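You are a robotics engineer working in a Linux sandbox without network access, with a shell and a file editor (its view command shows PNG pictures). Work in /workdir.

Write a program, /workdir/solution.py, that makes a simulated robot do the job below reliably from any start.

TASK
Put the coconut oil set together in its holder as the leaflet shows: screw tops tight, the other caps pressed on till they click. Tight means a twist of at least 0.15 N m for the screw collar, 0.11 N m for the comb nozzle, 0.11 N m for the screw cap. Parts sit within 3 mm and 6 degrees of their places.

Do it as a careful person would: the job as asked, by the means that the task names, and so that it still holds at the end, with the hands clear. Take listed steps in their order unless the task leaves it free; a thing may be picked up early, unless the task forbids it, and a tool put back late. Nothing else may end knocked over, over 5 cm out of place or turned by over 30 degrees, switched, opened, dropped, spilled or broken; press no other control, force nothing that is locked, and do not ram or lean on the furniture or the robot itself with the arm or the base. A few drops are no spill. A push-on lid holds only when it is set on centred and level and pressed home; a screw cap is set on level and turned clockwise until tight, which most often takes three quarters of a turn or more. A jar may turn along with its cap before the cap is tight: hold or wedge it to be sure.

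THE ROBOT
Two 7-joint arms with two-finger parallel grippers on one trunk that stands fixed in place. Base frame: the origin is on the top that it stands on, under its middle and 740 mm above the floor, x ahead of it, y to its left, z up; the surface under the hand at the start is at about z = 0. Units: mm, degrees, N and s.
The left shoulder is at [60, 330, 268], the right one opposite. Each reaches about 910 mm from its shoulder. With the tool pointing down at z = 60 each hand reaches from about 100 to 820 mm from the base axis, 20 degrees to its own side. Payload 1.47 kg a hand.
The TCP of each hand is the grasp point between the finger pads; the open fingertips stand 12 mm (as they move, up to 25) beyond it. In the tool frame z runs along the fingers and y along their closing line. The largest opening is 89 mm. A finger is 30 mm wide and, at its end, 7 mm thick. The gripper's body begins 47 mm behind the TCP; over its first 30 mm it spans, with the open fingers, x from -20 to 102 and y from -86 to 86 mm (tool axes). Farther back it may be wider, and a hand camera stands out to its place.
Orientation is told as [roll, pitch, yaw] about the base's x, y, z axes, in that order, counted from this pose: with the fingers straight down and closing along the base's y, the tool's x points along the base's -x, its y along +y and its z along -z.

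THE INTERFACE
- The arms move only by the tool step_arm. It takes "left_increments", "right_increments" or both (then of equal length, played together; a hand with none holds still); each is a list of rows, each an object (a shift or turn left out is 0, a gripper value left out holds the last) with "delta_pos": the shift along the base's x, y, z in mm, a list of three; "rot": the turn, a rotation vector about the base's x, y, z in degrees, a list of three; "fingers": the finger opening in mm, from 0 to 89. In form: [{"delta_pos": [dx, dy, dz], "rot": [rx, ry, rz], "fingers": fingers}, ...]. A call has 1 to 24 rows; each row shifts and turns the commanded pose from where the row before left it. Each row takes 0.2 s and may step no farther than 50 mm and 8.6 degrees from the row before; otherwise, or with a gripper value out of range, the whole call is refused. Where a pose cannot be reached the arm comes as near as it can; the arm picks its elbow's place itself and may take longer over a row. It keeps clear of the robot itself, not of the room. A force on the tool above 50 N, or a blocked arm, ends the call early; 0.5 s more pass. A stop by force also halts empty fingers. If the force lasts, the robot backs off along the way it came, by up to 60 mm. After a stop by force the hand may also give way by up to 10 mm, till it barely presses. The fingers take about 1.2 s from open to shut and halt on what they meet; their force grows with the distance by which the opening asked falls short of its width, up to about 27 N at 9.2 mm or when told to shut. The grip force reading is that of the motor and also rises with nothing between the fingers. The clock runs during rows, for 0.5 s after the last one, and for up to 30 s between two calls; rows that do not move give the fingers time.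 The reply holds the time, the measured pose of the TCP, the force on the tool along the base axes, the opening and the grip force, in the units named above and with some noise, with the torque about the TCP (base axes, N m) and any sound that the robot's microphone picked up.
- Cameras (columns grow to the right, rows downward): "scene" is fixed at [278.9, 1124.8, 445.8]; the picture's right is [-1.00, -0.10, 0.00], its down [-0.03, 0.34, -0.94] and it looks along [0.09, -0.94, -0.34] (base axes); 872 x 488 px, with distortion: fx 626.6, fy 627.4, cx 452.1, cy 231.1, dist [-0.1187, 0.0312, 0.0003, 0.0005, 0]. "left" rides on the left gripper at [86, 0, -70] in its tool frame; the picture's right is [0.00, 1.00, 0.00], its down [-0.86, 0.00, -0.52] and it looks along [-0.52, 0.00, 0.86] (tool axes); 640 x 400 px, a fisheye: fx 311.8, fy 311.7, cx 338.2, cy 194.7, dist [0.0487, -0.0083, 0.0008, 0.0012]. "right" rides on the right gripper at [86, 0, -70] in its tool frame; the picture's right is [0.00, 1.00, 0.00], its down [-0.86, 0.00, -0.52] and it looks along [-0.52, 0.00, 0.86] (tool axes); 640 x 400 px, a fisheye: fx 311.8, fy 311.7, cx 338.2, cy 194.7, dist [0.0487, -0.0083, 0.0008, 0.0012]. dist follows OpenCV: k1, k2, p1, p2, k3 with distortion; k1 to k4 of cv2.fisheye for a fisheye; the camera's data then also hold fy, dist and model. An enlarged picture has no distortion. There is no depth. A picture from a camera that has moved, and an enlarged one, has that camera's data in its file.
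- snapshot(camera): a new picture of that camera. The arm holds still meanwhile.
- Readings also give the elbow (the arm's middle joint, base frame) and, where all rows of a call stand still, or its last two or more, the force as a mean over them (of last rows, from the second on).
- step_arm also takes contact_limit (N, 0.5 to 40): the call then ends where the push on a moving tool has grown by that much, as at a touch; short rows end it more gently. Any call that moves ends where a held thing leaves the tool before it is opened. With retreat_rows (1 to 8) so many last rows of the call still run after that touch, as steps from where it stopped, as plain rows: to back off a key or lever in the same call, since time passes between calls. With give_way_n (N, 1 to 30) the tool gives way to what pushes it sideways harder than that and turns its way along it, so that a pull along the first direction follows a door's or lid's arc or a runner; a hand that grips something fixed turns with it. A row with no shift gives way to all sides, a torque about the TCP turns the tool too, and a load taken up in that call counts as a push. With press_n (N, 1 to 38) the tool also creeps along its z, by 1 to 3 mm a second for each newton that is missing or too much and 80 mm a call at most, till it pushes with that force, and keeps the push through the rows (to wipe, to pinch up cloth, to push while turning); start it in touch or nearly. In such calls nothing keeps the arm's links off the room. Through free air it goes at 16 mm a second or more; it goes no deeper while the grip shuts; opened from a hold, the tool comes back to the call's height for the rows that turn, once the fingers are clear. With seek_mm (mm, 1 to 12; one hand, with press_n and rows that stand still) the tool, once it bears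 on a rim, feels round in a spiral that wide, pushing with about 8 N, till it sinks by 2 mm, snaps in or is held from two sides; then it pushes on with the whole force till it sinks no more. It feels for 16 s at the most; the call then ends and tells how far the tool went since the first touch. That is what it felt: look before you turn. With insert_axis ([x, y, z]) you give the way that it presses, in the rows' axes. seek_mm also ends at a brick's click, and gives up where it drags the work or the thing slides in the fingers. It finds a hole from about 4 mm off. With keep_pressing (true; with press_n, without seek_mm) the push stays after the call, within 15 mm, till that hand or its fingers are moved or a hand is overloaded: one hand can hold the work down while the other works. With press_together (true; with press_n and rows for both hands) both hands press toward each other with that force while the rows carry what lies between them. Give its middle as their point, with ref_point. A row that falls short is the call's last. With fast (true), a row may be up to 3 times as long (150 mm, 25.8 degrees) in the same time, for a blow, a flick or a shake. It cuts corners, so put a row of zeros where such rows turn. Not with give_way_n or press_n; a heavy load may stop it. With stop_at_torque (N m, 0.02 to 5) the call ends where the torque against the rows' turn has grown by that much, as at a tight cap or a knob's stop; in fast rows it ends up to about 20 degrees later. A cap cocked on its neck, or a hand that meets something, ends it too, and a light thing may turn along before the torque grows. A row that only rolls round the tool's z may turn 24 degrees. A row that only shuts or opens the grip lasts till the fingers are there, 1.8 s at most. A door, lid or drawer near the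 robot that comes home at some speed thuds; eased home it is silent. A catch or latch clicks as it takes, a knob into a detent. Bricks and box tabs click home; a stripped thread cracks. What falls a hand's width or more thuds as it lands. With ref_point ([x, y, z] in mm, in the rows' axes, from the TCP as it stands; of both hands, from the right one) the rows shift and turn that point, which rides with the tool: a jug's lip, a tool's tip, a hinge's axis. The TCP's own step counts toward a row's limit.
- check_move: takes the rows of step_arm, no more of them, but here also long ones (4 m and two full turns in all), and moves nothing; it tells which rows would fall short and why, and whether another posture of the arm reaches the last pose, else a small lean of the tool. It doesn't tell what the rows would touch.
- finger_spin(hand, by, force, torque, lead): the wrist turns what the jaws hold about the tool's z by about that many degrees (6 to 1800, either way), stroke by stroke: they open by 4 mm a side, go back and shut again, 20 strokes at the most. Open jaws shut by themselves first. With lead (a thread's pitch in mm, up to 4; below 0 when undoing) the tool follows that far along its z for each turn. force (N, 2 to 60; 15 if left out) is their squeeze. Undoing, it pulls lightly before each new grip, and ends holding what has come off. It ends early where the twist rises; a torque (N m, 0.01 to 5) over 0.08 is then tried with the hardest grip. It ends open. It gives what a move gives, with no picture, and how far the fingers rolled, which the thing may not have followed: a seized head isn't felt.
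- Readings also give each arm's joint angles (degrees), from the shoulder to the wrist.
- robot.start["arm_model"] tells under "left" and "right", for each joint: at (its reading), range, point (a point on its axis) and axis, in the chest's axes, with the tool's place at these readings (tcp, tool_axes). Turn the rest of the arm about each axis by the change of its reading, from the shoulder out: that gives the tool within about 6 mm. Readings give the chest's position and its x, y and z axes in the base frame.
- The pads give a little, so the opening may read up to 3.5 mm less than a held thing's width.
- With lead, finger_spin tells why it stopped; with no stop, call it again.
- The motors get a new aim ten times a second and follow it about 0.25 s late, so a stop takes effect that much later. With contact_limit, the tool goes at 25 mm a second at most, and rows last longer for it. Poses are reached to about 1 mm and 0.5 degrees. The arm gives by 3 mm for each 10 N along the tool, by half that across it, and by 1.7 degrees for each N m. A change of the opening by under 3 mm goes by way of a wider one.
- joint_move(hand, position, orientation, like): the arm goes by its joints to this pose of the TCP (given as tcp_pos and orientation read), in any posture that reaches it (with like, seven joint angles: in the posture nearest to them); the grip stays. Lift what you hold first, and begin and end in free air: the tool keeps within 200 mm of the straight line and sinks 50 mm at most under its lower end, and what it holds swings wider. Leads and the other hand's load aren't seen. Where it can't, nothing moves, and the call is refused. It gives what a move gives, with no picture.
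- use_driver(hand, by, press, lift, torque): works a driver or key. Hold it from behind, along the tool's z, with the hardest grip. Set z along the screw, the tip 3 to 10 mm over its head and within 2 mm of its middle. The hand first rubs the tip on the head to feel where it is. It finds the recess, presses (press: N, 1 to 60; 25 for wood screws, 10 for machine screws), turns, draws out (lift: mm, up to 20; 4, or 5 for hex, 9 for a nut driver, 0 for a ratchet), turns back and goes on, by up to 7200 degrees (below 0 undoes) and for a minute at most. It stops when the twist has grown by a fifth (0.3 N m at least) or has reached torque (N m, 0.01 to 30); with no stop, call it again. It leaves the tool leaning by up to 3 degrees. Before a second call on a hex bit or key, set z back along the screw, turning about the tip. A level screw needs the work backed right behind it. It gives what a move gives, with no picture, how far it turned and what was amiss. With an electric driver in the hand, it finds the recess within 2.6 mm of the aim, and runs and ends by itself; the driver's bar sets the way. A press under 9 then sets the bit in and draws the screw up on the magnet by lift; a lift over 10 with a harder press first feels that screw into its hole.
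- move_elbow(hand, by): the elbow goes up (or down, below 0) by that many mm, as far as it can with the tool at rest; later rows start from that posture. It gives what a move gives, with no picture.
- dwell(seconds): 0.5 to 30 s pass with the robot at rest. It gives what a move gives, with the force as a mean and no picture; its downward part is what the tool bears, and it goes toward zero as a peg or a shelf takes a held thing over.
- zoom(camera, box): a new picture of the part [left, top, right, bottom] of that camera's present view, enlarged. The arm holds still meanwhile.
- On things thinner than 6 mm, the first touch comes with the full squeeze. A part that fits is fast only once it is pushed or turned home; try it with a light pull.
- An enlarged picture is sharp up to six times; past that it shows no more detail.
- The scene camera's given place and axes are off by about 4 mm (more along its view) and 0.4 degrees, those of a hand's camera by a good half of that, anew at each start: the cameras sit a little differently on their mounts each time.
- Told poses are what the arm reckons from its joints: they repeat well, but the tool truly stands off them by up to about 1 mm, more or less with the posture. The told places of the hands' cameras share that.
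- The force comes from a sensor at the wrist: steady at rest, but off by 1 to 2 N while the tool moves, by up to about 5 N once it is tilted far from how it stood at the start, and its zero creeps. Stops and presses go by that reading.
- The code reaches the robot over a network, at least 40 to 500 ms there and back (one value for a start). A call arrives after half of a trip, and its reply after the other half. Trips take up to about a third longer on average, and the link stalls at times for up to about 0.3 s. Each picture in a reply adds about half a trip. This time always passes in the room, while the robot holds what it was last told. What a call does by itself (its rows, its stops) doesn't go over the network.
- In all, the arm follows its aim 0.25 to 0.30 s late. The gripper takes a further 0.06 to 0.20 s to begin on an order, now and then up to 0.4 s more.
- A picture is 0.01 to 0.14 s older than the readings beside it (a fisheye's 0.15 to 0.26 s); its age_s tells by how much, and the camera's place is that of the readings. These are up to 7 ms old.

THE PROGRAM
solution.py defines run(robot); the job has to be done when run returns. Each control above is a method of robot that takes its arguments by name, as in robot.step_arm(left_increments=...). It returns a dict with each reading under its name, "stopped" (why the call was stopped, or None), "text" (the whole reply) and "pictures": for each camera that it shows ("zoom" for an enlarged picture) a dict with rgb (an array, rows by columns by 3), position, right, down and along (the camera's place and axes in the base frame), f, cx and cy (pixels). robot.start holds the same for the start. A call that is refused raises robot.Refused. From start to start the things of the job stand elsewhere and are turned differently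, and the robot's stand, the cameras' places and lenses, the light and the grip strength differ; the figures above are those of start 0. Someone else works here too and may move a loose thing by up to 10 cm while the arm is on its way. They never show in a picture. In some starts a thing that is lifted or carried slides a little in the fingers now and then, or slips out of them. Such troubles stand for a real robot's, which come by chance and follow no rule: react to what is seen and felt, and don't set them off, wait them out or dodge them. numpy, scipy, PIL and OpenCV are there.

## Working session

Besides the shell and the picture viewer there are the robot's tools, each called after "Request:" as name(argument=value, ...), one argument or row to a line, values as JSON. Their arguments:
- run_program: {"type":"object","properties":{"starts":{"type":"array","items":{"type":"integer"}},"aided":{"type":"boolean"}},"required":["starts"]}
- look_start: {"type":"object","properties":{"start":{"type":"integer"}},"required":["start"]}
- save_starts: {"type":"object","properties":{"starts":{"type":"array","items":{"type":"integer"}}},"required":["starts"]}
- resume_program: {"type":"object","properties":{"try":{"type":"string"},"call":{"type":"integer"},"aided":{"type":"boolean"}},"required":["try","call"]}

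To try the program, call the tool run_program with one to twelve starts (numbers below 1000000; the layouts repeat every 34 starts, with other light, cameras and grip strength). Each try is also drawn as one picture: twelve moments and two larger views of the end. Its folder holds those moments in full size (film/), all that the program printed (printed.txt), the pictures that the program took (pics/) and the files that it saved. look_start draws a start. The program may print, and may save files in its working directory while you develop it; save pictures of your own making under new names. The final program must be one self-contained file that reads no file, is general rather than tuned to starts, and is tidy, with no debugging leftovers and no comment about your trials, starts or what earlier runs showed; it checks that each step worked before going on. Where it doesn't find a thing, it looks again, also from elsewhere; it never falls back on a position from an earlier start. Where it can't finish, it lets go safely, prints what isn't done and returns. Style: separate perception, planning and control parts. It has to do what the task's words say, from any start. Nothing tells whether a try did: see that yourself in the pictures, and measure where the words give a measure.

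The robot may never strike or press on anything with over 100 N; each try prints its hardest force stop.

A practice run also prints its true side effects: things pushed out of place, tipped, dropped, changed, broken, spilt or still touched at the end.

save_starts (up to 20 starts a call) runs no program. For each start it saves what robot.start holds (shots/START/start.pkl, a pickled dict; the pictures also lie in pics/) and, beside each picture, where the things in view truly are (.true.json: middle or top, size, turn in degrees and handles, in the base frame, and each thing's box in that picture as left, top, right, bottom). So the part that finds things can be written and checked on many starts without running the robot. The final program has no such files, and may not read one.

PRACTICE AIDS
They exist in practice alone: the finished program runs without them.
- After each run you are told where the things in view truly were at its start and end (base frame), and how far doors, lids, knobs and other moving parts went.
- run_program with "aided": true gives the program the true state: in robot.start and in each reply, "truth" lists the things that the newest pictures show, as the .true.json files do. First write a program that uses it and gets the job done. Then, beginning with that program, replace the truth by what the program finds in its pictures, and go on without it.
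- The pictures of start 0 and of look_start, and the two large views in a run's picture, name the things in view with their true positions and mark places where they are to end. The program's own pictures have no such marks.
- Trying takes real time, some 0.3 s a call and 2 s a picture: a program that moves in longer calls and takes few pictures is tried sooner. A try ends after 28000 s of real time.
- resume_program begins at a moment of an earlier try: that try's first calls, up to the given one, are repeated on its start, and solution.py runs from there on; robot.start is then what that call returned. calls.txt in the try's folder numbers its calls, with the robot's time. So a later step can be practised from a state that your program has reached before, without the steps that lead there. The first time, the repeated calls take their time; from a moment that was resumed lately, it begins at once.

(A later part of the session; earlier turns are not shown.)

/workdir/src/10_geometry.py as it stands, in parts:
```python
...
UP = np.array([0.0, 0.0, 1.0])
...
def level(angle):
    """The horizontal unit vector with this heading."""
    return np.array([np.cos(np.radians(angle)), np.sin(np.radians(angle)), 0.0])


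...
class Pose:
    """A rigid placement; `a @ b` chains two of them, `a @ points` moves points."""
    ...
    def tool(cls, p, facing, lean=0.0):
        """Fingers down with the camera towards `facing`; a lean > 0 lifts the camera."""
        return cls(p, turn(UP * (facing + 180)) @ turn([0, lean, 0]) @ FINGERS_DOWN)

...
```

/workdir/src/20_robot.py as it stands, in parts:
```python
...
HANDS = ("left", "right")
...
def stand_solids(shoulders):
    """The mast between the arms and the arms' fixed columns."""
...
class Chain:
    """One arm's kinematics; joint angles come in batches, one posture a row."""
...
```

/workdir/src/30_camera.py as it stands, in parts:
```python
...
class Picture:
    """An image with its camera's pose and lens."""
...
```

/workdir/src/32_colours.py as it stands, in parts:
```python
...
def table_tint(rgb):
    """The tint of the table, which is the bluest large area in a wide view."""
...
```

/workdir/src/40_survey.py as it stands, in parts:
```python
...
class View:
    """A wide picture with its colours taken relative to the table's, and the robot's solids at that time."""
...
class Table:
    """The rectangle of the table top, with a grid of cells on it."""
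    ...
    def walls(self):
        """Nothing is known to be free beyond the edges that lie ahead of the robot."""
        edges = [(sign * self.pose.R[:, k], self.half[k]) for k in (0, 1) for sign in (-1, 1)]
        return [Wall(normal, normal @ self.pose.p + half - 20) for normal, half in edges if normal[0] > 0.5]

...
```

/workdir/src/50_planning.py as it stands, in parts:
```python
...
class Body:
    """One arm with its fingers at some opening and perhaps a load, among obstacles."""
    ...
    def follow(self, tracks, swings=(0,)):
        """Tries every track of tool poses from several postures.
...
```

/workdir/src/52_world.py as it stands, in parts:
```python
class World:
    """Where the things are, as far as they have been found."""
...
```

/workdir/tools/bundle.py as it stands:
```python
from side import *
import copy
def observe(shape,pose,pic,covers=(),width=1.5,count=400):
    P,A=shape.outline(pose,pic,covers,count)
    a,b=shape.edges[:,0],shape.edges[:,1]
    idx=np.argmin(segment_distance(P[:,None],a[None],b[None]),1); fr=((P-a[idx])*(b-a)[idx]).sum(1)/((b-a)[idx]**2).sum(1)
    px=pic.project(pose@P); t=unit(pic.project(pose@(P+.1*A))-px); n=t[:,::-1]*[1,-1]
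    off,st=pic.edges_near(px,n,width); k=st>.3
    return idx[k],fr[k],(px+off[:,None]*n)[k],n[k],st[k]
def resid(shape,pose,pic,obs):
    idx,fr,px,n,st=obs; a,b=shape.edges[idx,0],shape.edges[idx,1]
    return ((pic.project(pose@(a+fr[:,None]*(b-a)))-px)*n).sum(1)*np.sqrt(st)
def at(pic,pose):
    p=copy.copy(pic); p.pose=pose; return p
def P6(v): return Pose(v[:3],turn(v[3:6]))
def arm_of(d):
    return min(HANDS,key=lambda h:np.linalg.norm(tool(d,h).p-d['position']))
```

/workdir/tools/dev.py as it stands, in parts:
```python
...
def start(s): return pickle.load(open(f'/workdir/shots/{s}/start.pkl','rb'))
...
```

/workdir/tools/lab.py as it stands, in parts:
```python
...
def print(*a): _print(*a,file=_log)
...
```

```bash
cd /workdir && cat src/50_planning.py src/52_world.py src/54_plans.py src/60_control.py src/62_eye.py tools/feas.py
```

```text
# ======================================================================================
# Planning
# ======================================================================================

TRAVEL_GAP = 18.0
LINK_SHARES = ((0, 0.0), (0, 1.0), (1, 0.5), (2, 0.0), (2, 0.5), (3, 0.0), (3, 0.5), (4, 0.0), (4, 0.5), (5, 0.0),
               (5, 0.5), (6, 0.0), (6, 0.5), (7, 0.0), (7, 0.33), (7, 0.67), (8, 0.0), (8, 0.33), (8, 0.67),
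               (9, 0.0), (9, 1.0), (10, 0.5))


class Body:
    """One arm with its fingers at some opening and perhaps a load, among obstacles."""

    def __init__(self, chain, solids, opening, load=None):
        self.chain, self.solids = chain, solids
        self.balls = hand_balls(float(round(opening)))
        self.own = len(self.balls)
        if load is not None:
            self.balls = np.vstack([self.balls, load])
        self.link, self.share = np.array(LINK_SHARES).T
        self.link = self.link.astype(int)

    def hand_gap(self, p, R):
        """The room round the hand alone, for many tool poses."""
        centres = np.einsum("nij,mj->nmi", R, self.balls[:, :3]) + p[:, None]
        radii = self.balls[:, 3]
        over_table = centres[..., 2] - radii + np.where(radii < 8, 22.0, -4.0)
        over_table[:, self.own:] = (centres[..., 2] - radii)[:, self.own:]
        return np.minimum(over_table.min(1), self._least(centres, radii, self.solids))

    def gap(self, q):
        """The least distance between the arm and anything else, for many postures."""
        p, R, (starts, ends, radii) = self.chain.links(q)
        centres = starts[:, self.link] + self.share[:, None] * (ends - starts)[:, self.link]
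        sizes = radii[self.link]
        others = [s for s in self.solids if s.distance(self.chain.shoulder - 100 * UP) > 0]
        gap = np.minimum(self.hand_gap(p, R), (centres[..., 2] - sizes).min(1) - 20)
        gap = np.minimum(gap, self._least(centres[:, self.link < 4], sizes[self.link < 4], others))
        gap = np.minimum(gap, self._least(centres[:, self.link >= 4], sizes[self.link >= 4], self.solids))
        big = self.balls[self.balls[:, 3] >= 7]
        far = np.concatenate([centres[:, self.link >= 8], np.einsum("nij,mj->nmi", R, big[:, :3]) + p[:, None]], 1)
        far_sizes = np.r_[sizes[self.link >= 8], big[:, 3]]
        for i in range(5):
            apart = segment_distance(far, starts[:, i, None], ends[:, i, None]) - far_sizes - radii[i] - SELF_GAP
            gap = np.minimum(gap, apart.min(1))
        return gap

    @staticmethod
    def _least(centres, radii, solids, enough=60.0):
        middle = centres.mean(1)
        reach = (np.linalg.norm(centres - middle[:, None], axis=2) + radii).max(1)
        gap = np.full(len(centres), enough)
        for solid in solids:
            near = solid.distance(middle) - reach < gap
            if near.any():
                gap[near] = np.minimum(gap[near], (solid.distance(centres[near]) - radii).min(1))
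        return gap

    def follow(self, tracks, swings=(0,)):
        """Tries every track of tool poses from several postures.

        Returns (score, gap, track's index, postures), best first, of those that can be followed.
        """
        p = np.array([[pose.p for pose in track] for track in tracks])
        R = np.array([[pose.R for pose in track] for track in tracks])
        room = self.hand_gap(p.reshape(-1, 3), R.reshape(-1, 3, 3)).reshape(len(tracks), -1).min(1)
        tries = [(i, swing) for i in np.flatnonzero(room > 0) for swing in swings]
        if not tries:
            return []
        index, swing = np.array(tries).T
        q = np.array([self.chain.seed(tracks[i][0], s) for i, s in tries])
        fine, gap, postures = np.ones(len(q), bool), np.full(len(q), np.inf), []
        for k in range(p.shape[1]):
            q, reached = self.chain.solve(p[index, k], R[index, k], q)
            fine &= reached
            if postures:
                fine &= np.abs(q - postures[-1]).max(1) < 60
            if fine.any():
                gap[fine] = np.minimum(gap[fine], self.gap(q[fine]))
            fine &= gap > 0
            postures.append(q)
        postures = np.stack(postures, 1)
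        slack = np.minimum(postures - self.chain.low, self.chain.high - postures).min(1)
        strain = np.maximum(0, [15, 10, 15, 8, 15, 15, 45] - slack).sum(1) + np.maximum(0, 45 - postures[:, :, 3].min(1))
        score = np.minimum(gap, 25) - 0.4 * strain - 0.1 * np.abs(swing) - 0.01 * np.abs(postures[:, 0, 6])
        return sorted(((score[i], gap[i], index[i], postures[i]) for i in np.flatnonzero(fine)), key=lambda o: -o[0])

    def sweep(self, a, b):
        """Postures close enough together to stand for the joint motion from a to b."""
        p, R = self.chain.forward(np.linspace(a, b, 7))[:2]
        marks = np.stack([p, p - 250 * R[:, :, 2], p + 100 * R[:, :, 0]])
        length = max(np.linalg.norm(np.diff(marks, axis=1), axis=2).sum(1).max(), 3 * np.abs(b - a)[:3].max())
        return np.linspace(a, b, int(length / 14) + 3)

    def route(self, start, goal, up=None):
        """Postures to pass through from start to goal, or None; `up` (tool frame) is to stay upright."""
        nodes = [np.array(start, float), np.array(goal, float)]
        needs = np.minimum(self.gap(nodes) - 2, TRAVEL_GAP)

        def free(i, j):
            q = self.sweep(nodes[i], nodes[j])
            if up is not None and (self.chain.forward(q)[1] @ up)[:, 2].min() < 0.9:
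                return False
            return self.gap(q).min() >= min(needs[i], needs[j])

        if free(0, 1):
            return nodes[1:]
        for thorough in (False, True):
            vias = self._vias(nodes[0], nodes[1], thorough)
            gaps = self.gap(vias)
            least = 6 if thorough else TRAVEL_GAP
            nodes = nodes[:2] + list(vias[gaps > least])
            needs = np.r_[needs[:2], np.minimum(gaps[gaps > least] - 2, least)]
            path = cheapest_path(np.array(nodes), free)
            if path:
                return [nodes[i] for i in path[1:]]
        return None

    def _vias(self, start, goal, thorough):
        """Postures above, inside and outside the two ends, and half way between them."""
        shoulder, seeds, poses = self.chain.shoulder, [], []
        for q, other in ((start, goal), (goal, start), ((start + goal) / 2, goal)):
            here = self.chain.pose(q)
            out = (here.p - shoulder) * [1, 1, 0]
            azimuth, radius = heading(out), np.linalg.norm(out)
            roll = -self.chain.sense * np.array([q[6], other[6], 0])
            heights = (here.p[2] + 50, 250, 340, 430) if thorough else (180, 250, 370)
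            for height, reach in itertools.product(heights, (radius, 280, 400, 520) if thorough else (radius, 340)):
                for swerve in (0, -20, 20) if thorough else (0,):
                    p = (shoulder + reach * level(azimuth + swerve)) * [1, 1, 0] + UP * height
                    poses.append(Pose(p, turn(UP * swerve) @ here.R))
                    seeds.append(q)
                    if not swerve:
                        lean = np.degrees(np.arcsin(here.R[2, 0]))
                        poses += [Pose.tool(p, azimuth + r, lean) for r in roll]
                        seeds += [self.chain.seed(pose) for pose in poses[-3:]]
        q, reached = self.chain.solve(np.array([x.p for x in poses]), np.array([x.R for x in poses]), seeds)
        return q[reached]


def cheapest_path(nodes, free, budget=500):
    """A* from node 0 to node 1 that tests an edge only when it comes to use it."""
    cost = np.linalg.norm((nodes[:, None] - nodes) * [1, 1, 0.6, 0.7, 0.4, 0.3, 0.25], axis=2)
    queue, came_from = [(0.0, 0.0, 0, 0)], {}
    while queue and budget > 0:
        _, spent, node, before = heapq.heappop(queue)
        if node in came_from:
            continue
        if node != before:
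            budget -= 1
            if not free(before, node):
                continue
        came_from[node] = before
        if node == 1:
            path = [1]
            while path[-1]:
                path.append(came_from[path[-1]])
            return path[::-1]
        for other in set(range(len(nodes))) - set(came_from):
            total = spent + cost[node, other] + 15
            heapq.heappush(queue, (total + 2 * cost[other, 1], total, other, node))
    return None


class World:
    """Where the things are, as far as they have been found."""

    def __init__(self, table):
        self.table = table
        self.places = {}
        self.surveyed = False

    def covers(self, skip=()):
        return [(SHAPES[name], pose) for name, pose in self.places.items() if name not in skip]

    def things(self, skip=()):
        return [piece.solid(pose, 6.0 if name == "leaflet" else 1.0) for name, pose in self.places.items()
                if name not in skip for piece in SHAPES[name].pieces]

    def solids(self, skip=()):
        """All that an arm has to keep clear of, with a blanket over what may not have been found yet."""
        solids = self.things(skip) + self.table.walls()
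        if not self.surveyed:
            solids.append(Wall(-UP, -130.0 if "leaflet" in self.places else -280.0))
        return solids

    def seat(self, name):
        """The pose of a part that is home."""
        part = PARTS[name]
        return self.places[part.onto] @ Pose((POCKETS.get(name, (0,))[0], 0, part.seat))

    def stack(self, name):
        """The things that stand in line with a part's seat."""
        seat = self.seat(name)
        return [other for other, pose in self.places.items() if other in PARTS and other != name
                and np.linalg.norm((pose.p - seat.p)[:2]) < 8]

    def top(self, names):
        return max((self.places[name] @ SHAPES[name].corners)[:, 2].max() for name in names)


SWINGS = (0, -30, 30, -60, 60)
SPARE_OPENING = 14.0
ROLL_LIMIT = 152.0


class Move(NamedTuple):
    """A way down to a tool pose from a hover above it."""

    hand: str
    hover: Pose
    goal: Pose
    q: np.ndarray
    score: float


def is_upright(pose):
    return pose.tilt < 20


def is_inverted(pose):
    return pose.tilt > 160


def grasp(name, pose, facing, lean):
    """The tool pose that grips a part, reckoned from the fingertips' lower corner."""
    part = PARTS[name]
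    tool = Pose.tool((0, 0, 0), facing, lean)
    side = -np.sign(lean) or 1.0
    if is_upright(pose) or is_inverted(pose):
        foot = pose @ (0, 0, part.reach if is_upright(pose) else SHAPES[name].height - 3)
        corner = foot + side * level(facing) * FINGER_HALF_WIDTH * max(0.0, 1 - abs(lean) / 45)
    else:
        corner = pose @ (0, 0, part.waist)
        corner[2] = max(1.0, corner[2] - 14)
    return tool.shifted(corner - tool @ (side * FINGER_HALF_WIDTH, 0, fingertip(part.width)))


def facings(name, pose):
    """The headings that the camera may have in a grasp."""
    if not (is_upright(pose) or is_inverted(pose)):
        return heading(pose.R[:, 2]) + np.array([0, 180])
    return pose.yaw + np.arange(0, 360, 90 if name in POCKETS else 180 if name == "nozzle" else 15)


def load_balls(name, grip):
    """Balls (x, y, z, radius) that fill a held part, in the tool frame."""
    corners = SHAPES[name].corners
    radius = np.hypot(corners[:, 0], corners[:, 1]).max()
    heights = np.linspace(radius / 2, SHAPES[name].height - radius / 2, 5)
    return np.c_[grip @ np.outer(heights, UP), np.full(5, radius)]


def lowest_finger_point(tool, opening):
    return (tool @ [(x, 0, fingertip(opening)) for x in (-FINGER_HALF_WIDTH, FINGER_HALF_WIDTH)])[:, 2].min()


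class Planner:
    """Chooses hands, grasps and postures. A hand that is not at work waits in its resting posture."""

    def __init__(self, world, chains):
        self.world, self.chains = world, chains
        self.stand = stand_solids([chain.shoulder for chain in chains.values()])
        self.resting = {hand: self._resting_posture(hand) for hand in HANDS}

    def body(self, hand, opening, skip=(), load=None, other=None):
        """The arm among its obstacles; `other` is the other arm's posture and opening, if it is not at rest."""
        q, other_opening = other or (self.resting[other_hand(hand)], FULL_OPENING)
        solids = self.world.solids(skip) + self.stand + self.chains[other_hand(hand)].solids(q, other_opening)
        return Body(self.chains[hand], solids, opening, load)

    def _resting_posture(self, hand):
        """High up near its own shoulder, and as far from the other one and the middle of the work as may be."""
        chain, busy = self.chains[hand], self.chains[other_hand(hand)].shoulder + (300, 0, 0)
        body = Body(chain, self.world.table.walls() + self.stand, FULL_OPENING)
        poses = [Pose.tool(chain.shoulder + 270 * level(a) + UP * 170, a + 180) for a in range(-120, 121, 15)]
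        options = [o for o in body.follow([[pose] for pose in poses]) if o[1] > 25]
        return max(options, key=lambda o: o[0] + 0.2 * min(np.linalg.norm(poses[o[2]].p - busy), 900))[3][0]

    def hands_by_nearness(self, point):
        return sorted(HANDS, key=lambda hand: abs(np.linalg.norm((point - self.chains[hand].shoulder)[:2]) - 380))

    def _best(self, hand, body, goals, rises, bonus=None):
        """The best of the ways straight down to these goals, or None."""
        tracks = [[goal.shifted(UP * rise * share) for share in (1, 0.5, 0)] for goal, rise in zip(goals, rises)]
        options = body.follow(tracks, SWINGS) if tracks else []
        moves = [Move(hand, tracks[i][0], goals[i], q[0], score + (bonus[i] if bonus else 0)) for score, _, i, q in options]
        return max(moves, key=lambda move: move.score, default=None)

    def pick(self, hand, name, pose, leans=(0,)):
        """The best way to take hold of a part, or None."""
        opening = PARTS[name].width + SPARE_OPENING
        goals = [grasp(name, pose, facing, lean) for lean in leans for facing in facings(name, pose)]
        top = (pose @ SHAPES[name].corners)[:, 2].max()
        rises = [max(top + 20 - lowest_finger_point(goal, opening), 70 if name == "pump" else 0) for goal in goals]
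        skip = [name] + [other for other, place in self.world.places.items()
                         if other in PARTS and np.linalg.norm((place.p - pose.p)[:2]) < 8]
        return self._best(hand, self.body(hand, opening, skip), goals, rises)

    def fit(self, hand, name, grip):
        """The best way to bring a held part down to its seat, or None."""
        part, seat, stack = PARTS[name], self.world.seat(name), self.world.stack(name)
        yaws = seat.yaw + np.arange(0, 360, 90 if name in POCKETS else 15)
        goals = [Pose.upright(seat.p, yaw) @ grip.inverse() for yaw in yaws]
        rise = self.world.top(stack + ["holder"]) + HOVER.get(name, 14.0) - seat.p[2]
        body = self.body(hand, part.width + SPARE_OPENING, stack + [name])
        if part.how != "screw":
            return self._best(hand, body, goals, [rise] * len(goals))
        moves = [self._best(hand, body, goals[k::3], [rise] * len(goals)) for k in range(3)]
        return max((self._wound_back(move, name) for move in moves if move), key=lambda move: move.score, default=None)

    def roll_range(self, hand, name, q):
        """How far the wrist can turn clockwise, and how far back, with the fingers open for a new grip."""
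        chain = self.chains[hand]
        body = self.body(hand, regrip_opening(name), self.world.stack(name) + [name])
        sign = -np.sign(chain.forward(q)[3][0, 6, 2])
        ranges = []
        for direction in (sign, -sign):
            rolls = np.arange(0, ROLL_LIMIT - direction * q[6], 6.0)
            free = body.gap(q + np.outer(direction * rolls, np.eye(7)[6])) > 4 if len(rolls) else []
            ranges.append(6.0 * max(np.cumprod(free).sum() - 1, 0))
        return ranges

    def _wound_back(self, move, name):
        """The same move with the wrist turned back as far as it can, to leave room for screwing."""
        chain = self.chains[move.hand]
        low = chain.solve(move.goal.p, move.goal.R, move.q)[0][0]
        ahead, back = np.minimum(self.roll_range(move.hand, name, low), self.roll_range(move.hand, name, move.q))
        spare = max(back - 12, 0)
        hover, goal = (pose.turned(UP * spare, pose.p) for pose in (move.hover, move.goal))
        q = move.q + np.eye(7)[6] * spare * np.sign(chain.forward(move.q)[3][0, 6, 2])
        return Move(move.hand, hover, goal, q, move.score + 0.3 * min(ahead + back - 200, 40))


HOVER = {"roller": 22.0, "nozzle": 20.0}


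def other_hand(hand):
    return HANDS[1 - HANDS.index(hand)]


def regrip_opening(name):
    return 50.0 if name == "nozzle" else PARTS[name].width + 10


# ======================================================================================
# Control
# ======================================================================================

class Link:
    """The robot, with its newest readings."""

    def __init__(self, robot):
        self.robot, self.state = robot, robot.start

    def call(self, name, **arguments):
        try:
            reply = getattr(self.robot, name)(**arguments)
        except self.robot.Refused as refusal:
            raise Trouble(f"{name} was refused: {refusal}") from None
        if "left_tcp_pos" in reply:
            self.state = reply
        return reply


class Arm:
    """One arm's motions."""

    def __init__(self, link, name):
        self.link, self.name = link, name
        chest = Pose(link.state["chest position"], np.transpose(link.state["chest axes"]))
        self.chain = Chain(link.state["arm_model"][name], chest)
        self.aim = self.pose

    def reading(self, key):
        return np.array(self.link.state[f"{self.name}_{key}"], float)

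    @property
    def pose(self):
        return Pose.from_reading(self.reading("tcp_pos"), self.reading("orientation"))

    @property
    def q(self):
        return self.reading("joint angles")

    @property
    def opening(self):
        return float(self.reading("opening"))

    def play(self, rows, **options):
        """Plays the rows; returns the last reply."""
        for first in range(0, len(rows), 24):
            reply = self.link.call("step_arm", **{f"{self.name}_increments": rows[first:first + 24]}, **options)
            for row in rows[first:first + 24]:
                self.aim = Pose(self.aim.p + row.get("delta_pos", 0), turn(row.get("rot", (0, 0, 0))) @ self.aim.R)
            if reply["stopped"] or options.keys() & {"press_n", "give_way_n", "ref_point"}:
                self.aim = self.pose
            if reply["stopped"]:
                break
        return reply

    def rows_to(self, pose, step=30.0, step_turn=8.0):
        shift, rotation = pose.p - self.aim.p, turn_vector(pose.R @ self.aim.R.T)
        count = max(1, int(np.ceil(max(np.linalg.norm(shift) / step, np.linalg.norm(rotation) / step_turn))))
        return [{"delta_pos": (shift / count).tolist(), "rot": (rotation / count).tolist()}] * count

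    def line(self, pose, step=30.0, **options):
        """A straight move that must not be stopped."""
        reply = self.play(self.rows_to(pose, step), **options)
        if reply["stopped"]:
            raise Trouble(f"the {self.name} hand was stopped on its way")
        if np.linalg.norm(self.pose.p - pose.p) > 6:
            raise Trouble(f"the {self.name} hand fell short of its aim")

    def bear(self, pose, force, step=2.5, **options):
        """Aims so far past the pose that the tool, held up there, pushes straight down with this force."""
        shift, rotation = self.chain.give(self.q, UP * force)
        return self.play(self.rows_to(Pose(pose.p - shift, turn(-rotation) @ pose.R), step), **options)

    def fingers(self, opening):
        return self.play([{"fingers": float(np.clip(opening, 0, FULL_OPENING))}])

    def rest(self, seconds=0.5):
        return self.link.call("dwell", seconds=seconds)

    def joints(self, goal):
        """A joint move in hops short enough to be played as they are."""
        start = self.q
        p = self.chain.forward(np.linspace(start, goal, 9))[0]
        if segment_distance(p, p[0], p[-1]).max() > 110 or p[:, 2].min() < min(p[0, 2], p[-1, 2]) - 25:
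            self.joints((start + goal) / 2)
            return self.joints(goal)
        position, orientation = self.chain.pose(goal).reading()
        reply = self.link.call("joint_move", hand=self.name, position=position, orientation=orientation,
                               like=np.asarray(goal).tolist())
        self.aim = self.pose if reply["stopped"] else Pose.from_reading(position, orientation)
        if reply["stopped"]:
            raise Trouble(f"the {self.name} arm was stopped on its way")
        return reply


class Eye:
    """A hand's camera; its true place on the hand is found from the sight of the fingers."""

    def __init__(self, link, arm):
        self.link, self.arm, self.lens = link, arm, link.state["pictures"][arm.name]
        self.told = self.mount = arm.pose.inverse() @ Picture(self.lens).pose

    def picture(self, data):
        return Picture(data, self.arm.pose @ self.mount)

    def glance(self):
        return self.picture(self.link.call("snapshot", camera=self.arm.name)["pictures"][self.arm.name])

    def look(self, points):
        """An enlarged picture of these points."""
        box = Picture(self.lens, self.arm.pose @ self.mount).box_round(points)
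        return self.picture(self.link.call("zoom", camera=self.arm.name, box=box)["pictures"]["zoom"])

    def covers(self):
        tool, opening = self.arm.pose, round(self.arm.opening, 1)
        return [(finger_shape(opening), tool), (knuckle_shape(opening), tool)]

    def calibrate(self):
        self.arm.fingers(50)
        self.arm.rest()
        (fingers, tool), knuckles = self.covers()
        picture = self.look(tool @ cuboid((-12, 20), (-44, 44), (-5, 30)).rings.reshape(-1, 3))
        fit = Fitter(fingers, [(picture, [knuckles])], tool.R).find(tool, (6, 6, 6, 0, 0, 0), 0.8, (4, 4, 4, 0.15, 0.15, 0.15))
        if fit.support < 0.45:
            raise Trouble(f"the {self.arm.name} camera does not show its fingers")
        self.mount = fit.pose.inverse() @ tool @ self.mount
        return fit
from chk1 import *
def setup(s):
    st=start(s); chest=Pose(st["chest position"],np.transpose(st["chest axes"])); chains={h:Chain(st['arm_model'][h],chest) for h in HANDS}
    views=[View(Picture(d),table_tint(d['rgb'])) for d in st['pictures'].values()]
    W=World(Table(views)); W.surveyed=True
    T=things(s)
    for n,t in T.items(): W.places[n]=tpose(t)
    W.places['nozzle']=W.places['nozzle']@Pose([-3.5,0,0]); W.places['block']=W.places['pump']@BLOCK_HOLES[0].inverse()
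    return W,Planner(W,chains)
if __name__=='__main__':
  for s in map(int,sys.argv[1:]) if len(sys.argv)>1 else LAYOUTS:
    t0=time.time(); W,P=setup(s); out=[]
    for n in PARTS:
        if n not in W.places: out.append(n+'?'); W.places[n]=W.seat(n); continue
        pose=W.places[n]; grip=grasp(n,pose,pose.yaw,0).inverse()@pose
        F={h:P.fit(h,n,grip) for h in HANDS}; K={h:P.pick(h,n,pose) for h in HANDS}
        d=[(min(F[h].score,K[h].score),h) for h in HANDS if F[h] and K[h]]
        if d: out.append(f'{max(d)[1][0]}{max(d)[0]:.0f}')
        else:
            L={h[0]+str(l):round(m.score) for h in HANDS for l in (0,20,-20,40,-40) for m in [P.pick(h,n,pose,(l,))] if m}
            out.append(f'[{n} fit {({h[0]:round(m.score) for h,m in F.items() if m})} pick {L}]'.replace("'",'').replace(': ','='))
        W.places[n]=W.seat(n)
    print(s,round(W.table.pose.yaw),[round(w.offset) for w in W.table.walls()],*out,f'{time.time()-t0:.0f}s',flush=True)
```

```bash
cd /workdir && cat tools/lab.py tools/aid.py tools/dev.py tools/chk1.py tools/build.py tools/side.py
```

```text
GR={'collar':(27,3),'button':(16,3),'tip':(13,3),'cap':(23,8),'nozzle':(27,4),'blue':(28,36),'white':(36,55),'brown':(42,48),'pump':(12,64),'roller':(15,8),'hood':(26,12)}
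_log=open('log.txt','w',buffering=1); _print=print
def print(*a): _print(*a,file=_log)
import traceback
np.set_printoptions(precision=2,suppress=True,linewidth=200)
class Lab(Aid):
    def __init__(s,robot,file=None):
        s.link=Link(robot); s.out=[]; s.times={}; call=s.link.call; s.n=0; s.tag=''
        def timed(name,**k):
            t=time.time(); r=call(name,**k); s.times.setdefault(name,[]).append(time.time()-t); s.n+=1
            for c,d in r.get('pictures',{}).items(): s.keep(d,f'{len(s.out)} {s.tag}')
            return r
        s.link.call=timed
        if file:
            m=pickle.load(open(file,'rb')); now=s.link.state; s.link.state=m['start']; s.n=m['n']
        s.first=s.link.state
        s.arms={h:Arm(s.link,h) for h in HANDS}; s.T=true_things(s.link.state['truth']); s.eyes={h:Eye(s.link,s.arms[h]) for h in HANDS}
        s.P={n:Pose.upright([*t['centre'][:2],t['foot_top_z'][0]],t['yaw']) for n,t in s.T.items()}
        s.P['nozzle']=s.P['nozzle']@Pose([-3.5,0,0])
        s.h='left' if s.P['holder'].p[1]>0 else 'right'; s.a=s.arms[s.h]; s.e=s.eyes[s.h]; s.held=None; s.grip=None
        if file:
            s.link.state=now; [setattr(x,'aim',x.pose) for x in s.arms.values()]; s.e.mount=Pose(*m['mount']); s.P={n:Pose(*v) for n,v in m['P'].items()}; s.T=m['T']; s.held=m['held']; s.grip=m['grip'] and Pose(*m['grip'])
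    def mark(s,name):
        print('== mark',name,'call',s.n)
        pickle.dump(dict(start=s.first,n=s.n,mount=(s.e.mount.p,s.e.mount.R),P={n:(v.p,v.R) for n,v in s.P.items()},T=s.T,held=s.held,grip=s.grip and (s.grip.p,s.grip.R)),open(f'mark_{name}.pkl','wb'))
    def keep(s,d,tag):
        d=Aid.keep(s,d,tag); d['mount']=s.e.mount.p,s.e.mount.R
        d['P']={n:(v.p,v.R) for n,v in s.P.items()}; d['held']=s.held; d['grip']=s.grip and (s.grip.p,s.grip.R); return d
    def end(s):
        s.save(); print({k:(len(v),round(np.mean(v),2)) for k,v in s.times.items()})
    def setpose(s,n,P):
        s.P[n]=P; t=s.T[n]; t['centre']=list(P.p); t['yaw']=P.yaw; t['foot_top_z']=[P.p[2],P.p[2]+t['size'][2]]
        if n=='pump' and 'block' not in s.T: pass
    def begin(s):
        o='left' if s.h=='right' else 'right'
        s.goto(o,Pose.tool([200,-330 if o=='right' else 330,420],0))
        s.tag='fingers'; f=s.e.calibrate(); print('cal',f.support,(s.e.told.inverse()@s.e.mount).p,turn_vector((s.e.told.inverse()@s.e.mount).R))
    def say(s,r,what='',ref=None):
        h=s.h; extra={k:r[k] for k in r if not k.startswith(('left_','right_','chest','stopped','left joints','right joints')) and k not in('text','pictures','truth','time')}
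        print(f'  {s.n} {what}:','p' if ref is None else 'miss',s.a.pose.p if ref is None else s.miss(ref),'o',r[h+'_orientation'],'F',r.get(h+'_mean force',r[h+'_ft_force']),'M',r[h+'_wrist_torque'],'w',r[h+'_opening'],r[h+'_grip_force'],extra or '',(r['stopped'] or '')[11:90])
    def pick(s,n,yaws=None,g=None):
        w,tz=GR[n]; tz=tz if g is None else g; a=s.a; P=s.P[n]; z=tz+fingertip(w); top=SHAPES[n].corners[:,2].max()
        yaws=yaws if yaws is not None else [P.yaw+k*90 for k in range(4)] if n in POCKETS else [P.yaw,P.yaw+180] if n=='nozzle' else range(0,360,15)
        up=top-tz+22
        tr=[[Pose.tool(P.p+UP*(z+dz),y) for dz in (up,up/2,0)] for y in yaws]
        o=s.body(s.h,w+14,skip=[n]).follow(tr,(0,-30,30,-60,60)); T=tr[o[0][2]]
        a.fingers(w+14); s.travel(s.h,o[0][3][0]); s.tag=n+' hover'
        pic=s.e.look(Cylinder(P,w*.6+6,-3 if n!='pump' else 55,top+3).outline())
        cov=s.e.covers()+([(Shape([cuboid((-30,30),(-30,30),(0,58))]),P)] if n=='pump' else [])
        f=Fitter(SHAPES[n],[(pic,cov)],T[0].R).find(P,[4,4,0,0,0,0],.7,[4,4,0,0,0,2*(n in POCKETS)]); print(n,'hover',(f.pose.p-P.p)@T[0].R,round(f.support,2))
        s.P[n]=f.pose; G=T[2].turned(UP*wrap(f.pose.yaw-P.yaw),T[2].p).shifted(f.pose.p-P.p)
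        a.line(G.shifted(UP*up*.7)); a.line(G,15,contact_limit=8); r=a.fingers(0); s.say(r,'grip')
        s.grip=a.pose.inverse()@f.pose; s.held=n; s.grip.p[1]=0
        a.line(G.shifted(UP*(70 if n=='pump' else 45)))
    def load(s):
        if not s.held: return None
        c=SHAPES[s.held].corners; r=np.hypot(c[:,0],c[:,1]).max()
        return np.c_[s.grip@[[0,0,z] for z in np.linspace(r*.5,c[:,2].max()-r*.5,4)],[r]*4]
    def carry(s,target,hover,yaws=None,extra=0):
        """target: pose of the held part's foot"""
        n=s.held; yaws=yaws if yaws is not None else [target.yaw+k*90 for k in range(4)] if n in POCKETS else range(0,360,15)
        tr=[[(Pose.upright(target.p+UP*dz,y)@s.grip.inverse()) for dz in (hover,hover/2,0)] for y in yaws]
        skip=[n,'pump'] if n in('collar','button','hood') else [n]
        o=s.body(s.h,skip=skip+s.near(target)).follow(tr,(0,-30,30,-60,60))
        s.travel(s.h,o[0][3][0],s.load(),[n]); return o[0][2]
    def near(s,P): return [m for m,v in s.P.items() if np.linalg.norm((v.p-P.p)[:2])<8 and m!='holder']
    def aim(s,onto,spot,covers=(),shape=None,zslack=1.):
        n=s.held; a=s.a; s.tag=n+' aim'; H=a.pose@s.grip; sh=SHAPES[n]; r=np.abs(sh.corners[:,:2]).max()+5
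        pts=np.vstack([H@sh.corners,Cylinder(Pose(spot),r+4,-15,3).outline()])
        pic=s.e.look(np.vstack([pts+4,pts-4]))
        f=Fitter(sh,[(pic,s.e.covers())],a.pose.R).find(H,[3,1,0,0,0,0],.6,[3,1,1,1,2,1*(n in POCKETS)])
        d=a.pose.inverse()@f.pose; print(n,'in hand',d.p-s.grip.p,turn_vector(d.R@s.grip.R.T),round(f.support,2),f.count); s.grip=d
        P=s.P[onto]; g=Fitter(shape or SHAPES[onto],[(pic,s.e.covers()+[(sh,f.pose)]+list(covers))],a.pose.R).find(P,[3,3,0,0,0,0],.6,[3,3,zslack,0,0,1*(onto in POCKETS or onto=='holder')])
        print(onto,'target',(g.pose.p-P.p)@a.pose.R,round(wrap(g.pose.yaw-P.yaw),2),round(g.support,2),g.count); s.P[onto]=g.pose
        return g.pose
    def miss(s,target): return (s.a.pose@s.grip).p-target.p
    def release(s,up=60):
        n=s.held; s.setpose(n,Pose.upright((s.a.pose@s.grip).p,(s.a.pose@s.grip).yaw)); s.a.fingers(GR[n][0]+12); s.held=None; s.a.line(s.a.aim.shifted(UP*up))
    def check(s,n,P,covers=(),span=3):
        s.tag=n+' check'; sh=SHAPES[n]; c=P@sh.corners; pic=s.e.look(np.vstack([c+9,c-9-UP*10]))
        f=Fitter(sh,[(pic,s.e.covers()+list(covers))],s.a.pose.R).find(P,[span,span,0,0,0,0],.6,[3,3,3,2,2,0]); print(n,'check',f.pose.p,(f.pose.p-P.p)@s.a.pose.R,turn_vector(f.pose.R@P.R.T),round(f.support,2)); return f.pose
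    def down(s,tgt,depth,lim=3,side=(0,0)):
        a=s.a; G=Pose(tgt.p+[*side,0],turn(UP*(a.pose@s.grip).yaw))@s.grip.inverse()
        a.line(G.shifted(UP*4),12); print(' miss',s.miss(tgt))
        r=a.play(a.rows_to(G.shifted(-UP*depth),2),contact_limit=lim); s.say(r,'down',tgt); return r
    def presses(s,tgt,forces,**k):
        for f in forces:
            r=s.a.play([{}]*3,press_n=f,**k); s.say(r,f'press {f}',tgt)
    def push(s,tgt,forces):
        a=s.a; P=a.pose
        for f in forces:
            r=a.bear(Pose([*P.p[:2],a.pose.p[2]],P.R),f); s.say(r,f'push {f}',tgt)
        r=a.bear(Pose([*P.p[:2],a.pose.p[2]],P.R),0,6); s.say(r,f'relax',tgt)
    def screw(s,tgt,goal,most=288):
        a=s.a; w=GR[s.held][0]; M=lambda r:r[s.h+'_wrist_torque'][2]; sg=np.sign(a.chain.forward(a.q)[3][0,6,2]); total=0
        r=a.bear(a.pose,4); s.say(r,'bear',tgt)
        for stroke in range(6):
            n=int(min(sg*a.q[6]+150,most)/12); y0=sg*a.q[6]
            r=a.play([{'rot':[0,0,-24],'delta_pos':[0,0,-.2]}]*(n//2)+[{'rot':[0,0,-12],'delta_pos':[0,0,-.1]}]*(n%2),stop_at_torque=.08); total+=y0-sg*a.q[6]; s.say(r,f'stroke {total:.0f}',tgt)
            if r['stopped']: break
            a.bear(a.pose,0); a.fingers(w+10); back=most if most==180 else 150-sg*a.q[6]; k=int(np.ceil(back/24)); a.play([{'rot':[0,0,back/k]}]*k); r=a.fingers(0); s.say(r,'regrip',tgt)
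        for k in range(10):
            r=a.play([{'rot':[0,0,-5]}]); s.say(r,'tighten',tgt)
            if M(r)>goal: break
        r=a.play([{'rot':[0,0,2]}]); s.say(r,'ease',tgt)
import pickle, time
NAMES={'marble bottle holder':'holder','brown square bottle':'brown','white square bottle':'white','blue square bottle':'blue','pump':'pump','screw collar':'collar','pump button':'button','pump hood':'hood','comb nozzle':'nozzle','tip cap':'tip','roller ball insert':'roller','screw cap':'cap','leaflet':'leaflet'}
def true_things(tr):
    if isinstance(tr,dict): tr=tr.get('things',tr)
    return {NAMES[t['name']]:t for t in tr}
def true_solids(T,skip=()):
    S=[]
    for n,t in T.items():
        if n in skip: continue
        c=t['centre']; P=Pose.upright([c[0],c[1],t['foot_top_z'][0]],t['yaw'])
        if n=='leaflet': S.append(Hull(P@[[x,y,z] for x in(-210,210) for y,z in((-97,0),(38,266),(45,266),(97,0))],8))
        elif n=='pump':
            P=Pose.upright([c[0],c[1],0],t['yaw']); S.append(Box(P@Pose([25,0,0]),(100,44,70),2)); S.append(Cylinder(P,10,0,91))
        elif n in('holder','brown','white','blue'): S.append(Box(P,t['size'],1))
        else: S.append(Cylinder(P,t['size'][0]/2+(4 if n=='nozzle' else 0),0,t['size'][2],1))
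    y=round(T['leaflet']['yaw']/45)*45; P=Pose.upright(np.array(T['leaflet']['centre'])*[1,1,0],y)
    S.append(Box(P@Pose([0,150+500,-100]),(4000,1000,2000)))
    return S
class Aid:
    def __init__(s,robot):
        s.link=Link(robot); s.arms={h:Arm(s.link,h) for h in HANDS}; s.T=true_things(robot.start['truth']); s.out=[]
        s.mount={h:s.arms[h].pose.inverse()@Picture(robot.start['pictures'][h]).pose for h in HANDS}
    def body(s,h,opening=None,load=None,skip=()):
        o=s.arms['left' if h=='right' else 'right']; a=s.arms[h]
        return Body(a.chain,true_solids(s.T,skip)+stand_solids([x.chain.shoulder for x in s.arms.values()])+o.chain.solids(o.q,o.opening),a.opening if opening is None else opening,load)
    def travel(s,h,q,load=None,skip=()):
        a=s.arms[h]; t=time.time(); r=s.body(h,None,load,skip).route(a.q,q)
        if r is None: raise Trouble('no route')
        for x in r: a.joints(x)
    def goto(s,h,pose,load=None,skip=()):
        o=s.body(h,None,load,skip).follow([[pose]],(0,-30,30))
        if not o: raise Trouble('unreachable')
        s.travel(h,o[0][3][0],load,skip)
    def keep(s,d,tag):
        d=dict(d); d['state']={k:v for k,v in s.link.state.items() if k not in('pictures','text')}; d['tag']=tag; s.out.append(d); return d
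    def snap(s,c,tag=''):
        r=s.link.call('snapshot',camera=c)
        if 'truth' in r: s.T.update(true_things(r['truth']))
        return s.keep(r['pictures'][c],tag)
    def zoom(s,c,pts,tag='',most=6):
        p=Picture(s.link.robot.start['pictures'][c],None if c=='scene' else s.arms[c].pose@s.mount[c])
        r=s.link.call('zoom',camera=c,box=p.box_round(pts,most))
        if 'truth' in r: s.T.update(true_things(r['truth']))
        return s.keep(r['pictures']['zoom'],tag)
    def save(s,n='data.pkl'): pickle.dump(s.out,open(n,'wb'))
import sys,glob,pickle,json,time
sys.path.insert(0,'/workdir/tools')
from montage import montage
for _f in sorted(glob.glob('/workdir/src/*.py')): exec(compile(open(_f).read(),_f,'exec'),globals())
np.set_printoptions(precision=2,suppress=True,linewidth=160)
def start(s): return pickle.load(open(f'/workdir/shots/{s}/start.pkl','rb'))
def truth(s):
    T={}
    for c in ('scene','left','right'):
        for t in json.load(open(f'/workdir/shots/{s}/pics/000_{c}.true.json'))['things']: T[t['name']]=t
    return T
LAYOUTS=[s for s in range(34) if s!=4]
from bundle import *
import json
from PIL import Image
def startpic(run,c):
    d=json.load(open(f'runs/{run}/pics/000_{c}.json')); d['rgb']=np.array(Image.open(f'runs/{run}/pics/000_{c}.png')); return d
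NAMES={'marble bottle holder':'holder','brown square bottle':'brown','white square bottle':'white','blue square bottle':'blue','pump':'pump','screw collar':'collar','pump button':'button','pump hood':'hood','comb nozzle':'nozzle','tip cap':'tip','roller ball insert':'roller','screw cap':'cap','leaflet':'leaflet'}
def calib(s,h):
    st=start(s); T=Pose.from_reading(st[h+'_tcp_pos'],st[h+'_orientation']); pic=Picture(st['pictures'][h]); pic=at(pic,T.inverse()@pic.pose); w=st[h+'_opening']
    f=Fitter(finger_shape(w),[(pic,[(knuckle_shape(w),Pose())])]).find(Pose(),[5,5,5,0,0,0],1,[3,3,3,.25,.25,.25])
    return f
def things(s): return {NAMES[k]:v for k,v in truth(s).items()}
def tpose(t): return Pose.upright([*t['centre'][:2],t['foot_top_z'][0]],t['yaw'])
if __name__=='__main__':
    M=pickle.load(open('tools/mounts2.pkl','rb'))
    for s,h in((0,'left'),(9,'left'),(12,'right'),(20,'right')):
        f=calib(s,h); st=start(s); T=Pose.from_reading(st[h+'_tcp_pos'],st[h+'_orientation']); m=T.inverse()@Picture(st['pictures'][h]).pose
        e=f.pose.inverse()@m@(m@P6(M[s])).inverse(); print(s,round(f.support,2),f.count,e@[0,0,30],e@[0,0,100],turn_vector(e.R))
    ims=[];labs=[]
    for run,s in(('010_start1',1),('012_start9',9),('013_start3',3)):
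        D=load(run); E=calib(s,'left').pose.inverse(); TT=things(s)
        for tag,d in D.items():
            n,k=(tag.split()+[''])[:2]
            if k not in('hover','inhand'): continue
            T=tool(d); pic=Picture(d); pic=at(pic,T@E@T.inverse()@pic.pose); w=d['state']['left_opening']; cov=[(finger_shape(w),T),(knuckle_shape(w),T)]
            P=tpose(TT[n]) if n in TT else Pose([T.p[0],T.p[1],0])
            if k=='inhand': P=Pose([T.p[0],T.p[1],P.p[2]+130],P.R)
            t0=time.time()
            f=Fitter(SHAPES[n],[(pic,cov)],T.R).find(P,[4,4 if k=='hover' else 1,0 if k=='hover' else 2,0,0,0],.7,[4,4,2,0,0,2*(n in POCKETS)])
            print(tag,(f.pose.p-P.p)@T.R,round(f.support,2),f.count,round(time.time()-t0,2)); ims.append(draw(pic,[(SHAPES[n],f.pose)],cov,count=200)); labs.append(tag)
    cv2.imwrite('view/m1.png',montage(ims[:12],4,.75,labs[:12])); cv2.imwrite('view/m2.png',montage(ims[12:],4,.75,labs[12:]))
def lab(d):
    h=arm_of(d); T=tool(d,h); pic=Picture(d,T@Pose(*d['mount'])); w=d['state'][h+'_opening']
    return T,pic,[(finger_shape(w),T),(knuckle_shape(w),T)],{n:Pose(*v) for n,v in d['P'].items()}
import sys,glob,os
def source(): return ''.join(open(f).read() for f in sorted(glob.glob('/workdir/src/*.py')))
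if __name__=='__main__':
    s=source()
    for f in sys.argv[1:]: s+='\n\n'+open(f).read()
    open('/workdir/solution.py','w').write(s); compile(s,'solution.py','exec'); print(len(s.splitlines()),'lines')
import sys; sys.path.insert(0,'/workdir/tools')
from dev import *
def rect(pic,O,U,V,ur,vr,sc,grid=5,gamma=.7):
    us=np.arange(ur[0],ur[1],1/sc); vs=np.arange(vr[1],vr[0],-1/sc)
    uu,vv=np.meshgrid(us,vs); uv=pic.project(O+uu[...,None]*U+vv[...,None]*V).astype(np.float32)
    im=cv2.remap(pic.rgb[:,:,::-1].copy(),uv[...,0],uv[...,1],cv2.INTER_CUBIC); im=(255*(im/255.)**gamma).astype(np.uint8); o=im.copy()
    for u in range(int(np.ceil(ur[0]/grid))*grid,int(ur[1])+1,grid):
        x=int(round((u-ur[0])*sc)); cv2.line(o,(x,0),(x,o.shape[0]),(0,0,255) if u==0 else (255,0,255),1); cv2.putText(im,str(u),(x-6,im.shape[0]-3),0,.33,(0,0,0),1)
    for v in range(int(np.ceil(vr[0]/grid))*grid,int(vr[1])+1,grid):
        y=int(round((vr[1]-v)*sc)); cv2.line(o,(0,y),(o.shape[1],y),(0,0,255) if v==0 else (255,0,255),1); cv2.putText(im,str(v),(1,y+4),0,.33,(0,0,0),1)
    return cv2.addWeighted(im,.72,o,.28,0)
def tool(d,h='left'): return Pose.from_reading(d['state'][h+'_tcp_pos'],d['state'][h+'_orientation'])
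def load(*runs):
    D={}
    for r in runs:
        for d in pickle.load(open(f'/workdir/runs/{r}/data.pkl','rb')): D[d['tag']]=d
    return D
def draw(pic,items,covers=(),sc=1,gamma=.75,count=500):
    im=(255*(pic.rgb[:,:,::-1]/255.)**gamma).astype(np.uint8)
    if sc!=1: im=cv2.resize(im,None,fx=sc,fy=sc,interpolation=cv2.INTER_CUBIC)
    im=np.ascontiguousarray(im)
    for k,(shape,pose) in enumerate(items):
        P,_=shape.outline(pose,pic,covers,count)
        for u,v in (pic.project(pose@P)+.5)*sc-.5: cv2.circle(im,(int(u*16),int(v*16)),14,[(255,0,255),(0,255,255),(0,0,255)][k%3],-1,cv2.LINE_AA,4)
    return im
```

```bash
cd /workdir && cat > /tmp/d.py <<'E'
import sys; sys.path.insert(0,'/workdir/tools')
from chk1 import *
s=0
st=start(s); chest=Pose(st["chest position"],np.transpose(st["chest axes"])); chains={h:Chain(st['arm_model'][h],chest) for h in HANDS}
views=[View(Picture(d),table_tint(d['rgb'])) for d in st['pictures'].values()]
W=World(Table(views)); print([(w.normal,w.offset) for w in W.table.walls()])
stand=stand_solids([c.shoulder for c in chains.values()])
for h in HANDS:
    chain=chains[h]; print(chain.shoulder,chain.low,chain.high)
    body=Body(chain,W.table.walls()+stand,89)
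    for R,z in((270,170),(230,100),(270,100),(230,170)):
        poses=[Pose.tool(chain.shoulder+R*level(a)+UP*z,a+180) for a in range(-120,121,15)]
        print(h,R,z,[(o[2]*15-120,round(o[1]),round(o[0])) for o in body.follow([[p] for p in poses])])
        poses=[Pose.tool(chain.shoulder+R*level(a)+UP*z,a) for a in range(-120,121,15)]
        print(h,R,z,[(o[2]*15-120,round(o[1]),round(o[0])) for o in body.follow([[p] for p in poses])])
E
python3 /tmp/d.py
```

```text
[(array([0.73, 0.69, 0.  ]), np.float64(1062.699121382373)), (array([ 0.69, -0.73, -0.  ]), np.float64(498.3902903918446))]
[ 60.17 329.89 268.2 ] [-175. -116. -175.   -3. -175.  -95. -175.] [175. 118. 175. 181. 175. 178. 175.]
left 270 170 []
left 270 170 [(np.int64(-60), 60, 25), (np.int64(-45), 60, 25), (np.int64(-30), 60, 25), (np.int64(-75), 60, 25), (np.int64(-15), 60, 25), (np.int64(-90), 60, 25), (np.int64(0), 60, 25), (np.int64(15), 60, 25), (np.int64(-105), 32, 25), (np.int64(30), 60, 25), (np.int64(45), 60, 25), (np.int64(60), 60, 25), (np.int64(75), 60, 25), (np.int64(90), 60, 25), (np.int64(105), 60, 25), (np.int64(120), 60, 25)]
left 230 100 [(np.int64(-120), 36, 7), (np.int64(-105), 50, 7), (np.int64(-90), 60, 7), (np.int64(-75), 60, 7), (np.int64(-60), 60, 7), (np.int64(-45), 60, 7), (np.int64(-30), 60, 7), (np.int64(-15), 60, 7), (np.int64(0), 60, 7), (np.int64(15), 60, 7), (np.int64(30), 60, 7), (np.int64(45), 60, 7), (np.int64(60), 60, 7), (np.int64(75), 60, 7), (np.int64(90), 60, 7), (np.int64(105), 60, 7), (np.int64(120), 60, 7)]
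left 230 100 [(np.int64(-45), 60, 25), (np.int64(-60), 60, 25), (np.int64(-30), 60, 25), (np.int64(-75), 60, 25), (np.int64(-15), 60, 25), (np.int64(-90), 60, 25), (np.int64(0), 60, 25), (np.int64(15), 60, 25), (np.int64(30), 60, 25), (np.int64(45), 60, 25), (np.int64(60), 60, 25), (np.int64(75), 60, 25), (np.int64(90), 60, 25), (np.int64(105), 60, 25), (np.int64(120), 60, 25), (np.int64(-105), 23, 23)]
left 270 100 []
left 270 100 [(np.int64(-45), 60, 25), (np.int64(-60), 60, 25), (np.int64(-30), 60, 25), (np.int64(-75), 60, 25), (np.int64(-15), 60, 25), (np.int64(-90), 48, 25), (np.int64(0), 60, 25), (np.int64(15), 60, 25), (np.int64(30), 60, 25), (np.int64(45), 60, 25), (np.int64(60), 60, 25), (np.int64(75), 60, 25), (np.int64(90), 60, 25), (np.int64(105), 60, 25), (np.int64(120), 60, 25), (np.int64(-105), 19, 19)]
left 230 170 []
left 230 170 [(np.int64(-45), 60, 25), (np.int64(-60), 60, 25), (np.int64(-30), 60, 25), (np.int64(-75), 60, 25), (np.int64(-15), 60, 25), (np.int64(-90), 60, 25), (np.int64(0), 60, 25), (np.int64(15), 60, 25), (np.int64(-105), 39, 25), (np.int64(30), 60, 25), (np.int64(45), 60, 25), (np.int64(60), 60, 25), (np.int64(75), 60, 25), (np.int64(90), 60, 25), (np.int64(105), 60, 25), (np.int64(120), 60, 25)]
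[  60.03 -330.11  268.2 ] [-175. -116. -175.   -3. -175.  -95. -175.] [175. 118. 175. 181. 175. 178. 175.]
right 270 170 []
right 270 170 [(np.int64(-120), 56, 25), (np.int64(30), 60, 25), (np.int64(45), 60, 25), (np.int64(60), 55, 25), (np.int64(75), 34, 25), (np.int64(90), 22, 22), (np.int64(105), 20, 20), (np.int64(15), 10, 10), (np.int64(-105), 0, 0)]
right 230 100 [(np.int64(-120), 60, 7), (np.int64(15), 29, 7), (np.int64(30), 60, 7), (np.int64(45), 30, 7), (np.int64(60), 60, 7), (np.int64(75), 50, 7), (np.int64(-105), 21, 3)]
right 230 100 [(np.int64(-120), 60, 25), (np.int64(15), 29, 25), (np.int64(30), 60, 25), (np.int64(45), 60, 25), (np.int64(60), 40, 25), (np.int64(-105), 21, 21), (np.int64(75), 6, 6)]
right 270 100 []
right 270 100 [(np.int64(-120), 56, 25), (np.int64(30), 60, 25), (np.int64(45), 60, 25), (np.int64(60), 49, 25), (np.int64(75), 23, 23), (np.int64(15), 10, 10), (np.int64(90), 7, 7), (np.int64(105), 1, 1), (np.int64(-105), 0, 0)]
right 230 170 []
right 230 170 [(np.int64(-120), 60, 25), (np.int64(15), 29, 25), (np.int64(30), 60, 25), (np.int64(45), 60, 25), (np.int64(60), 46, 25), (np.int64(-105), 21, 21), (np.int64(75), 18, 18)]
```

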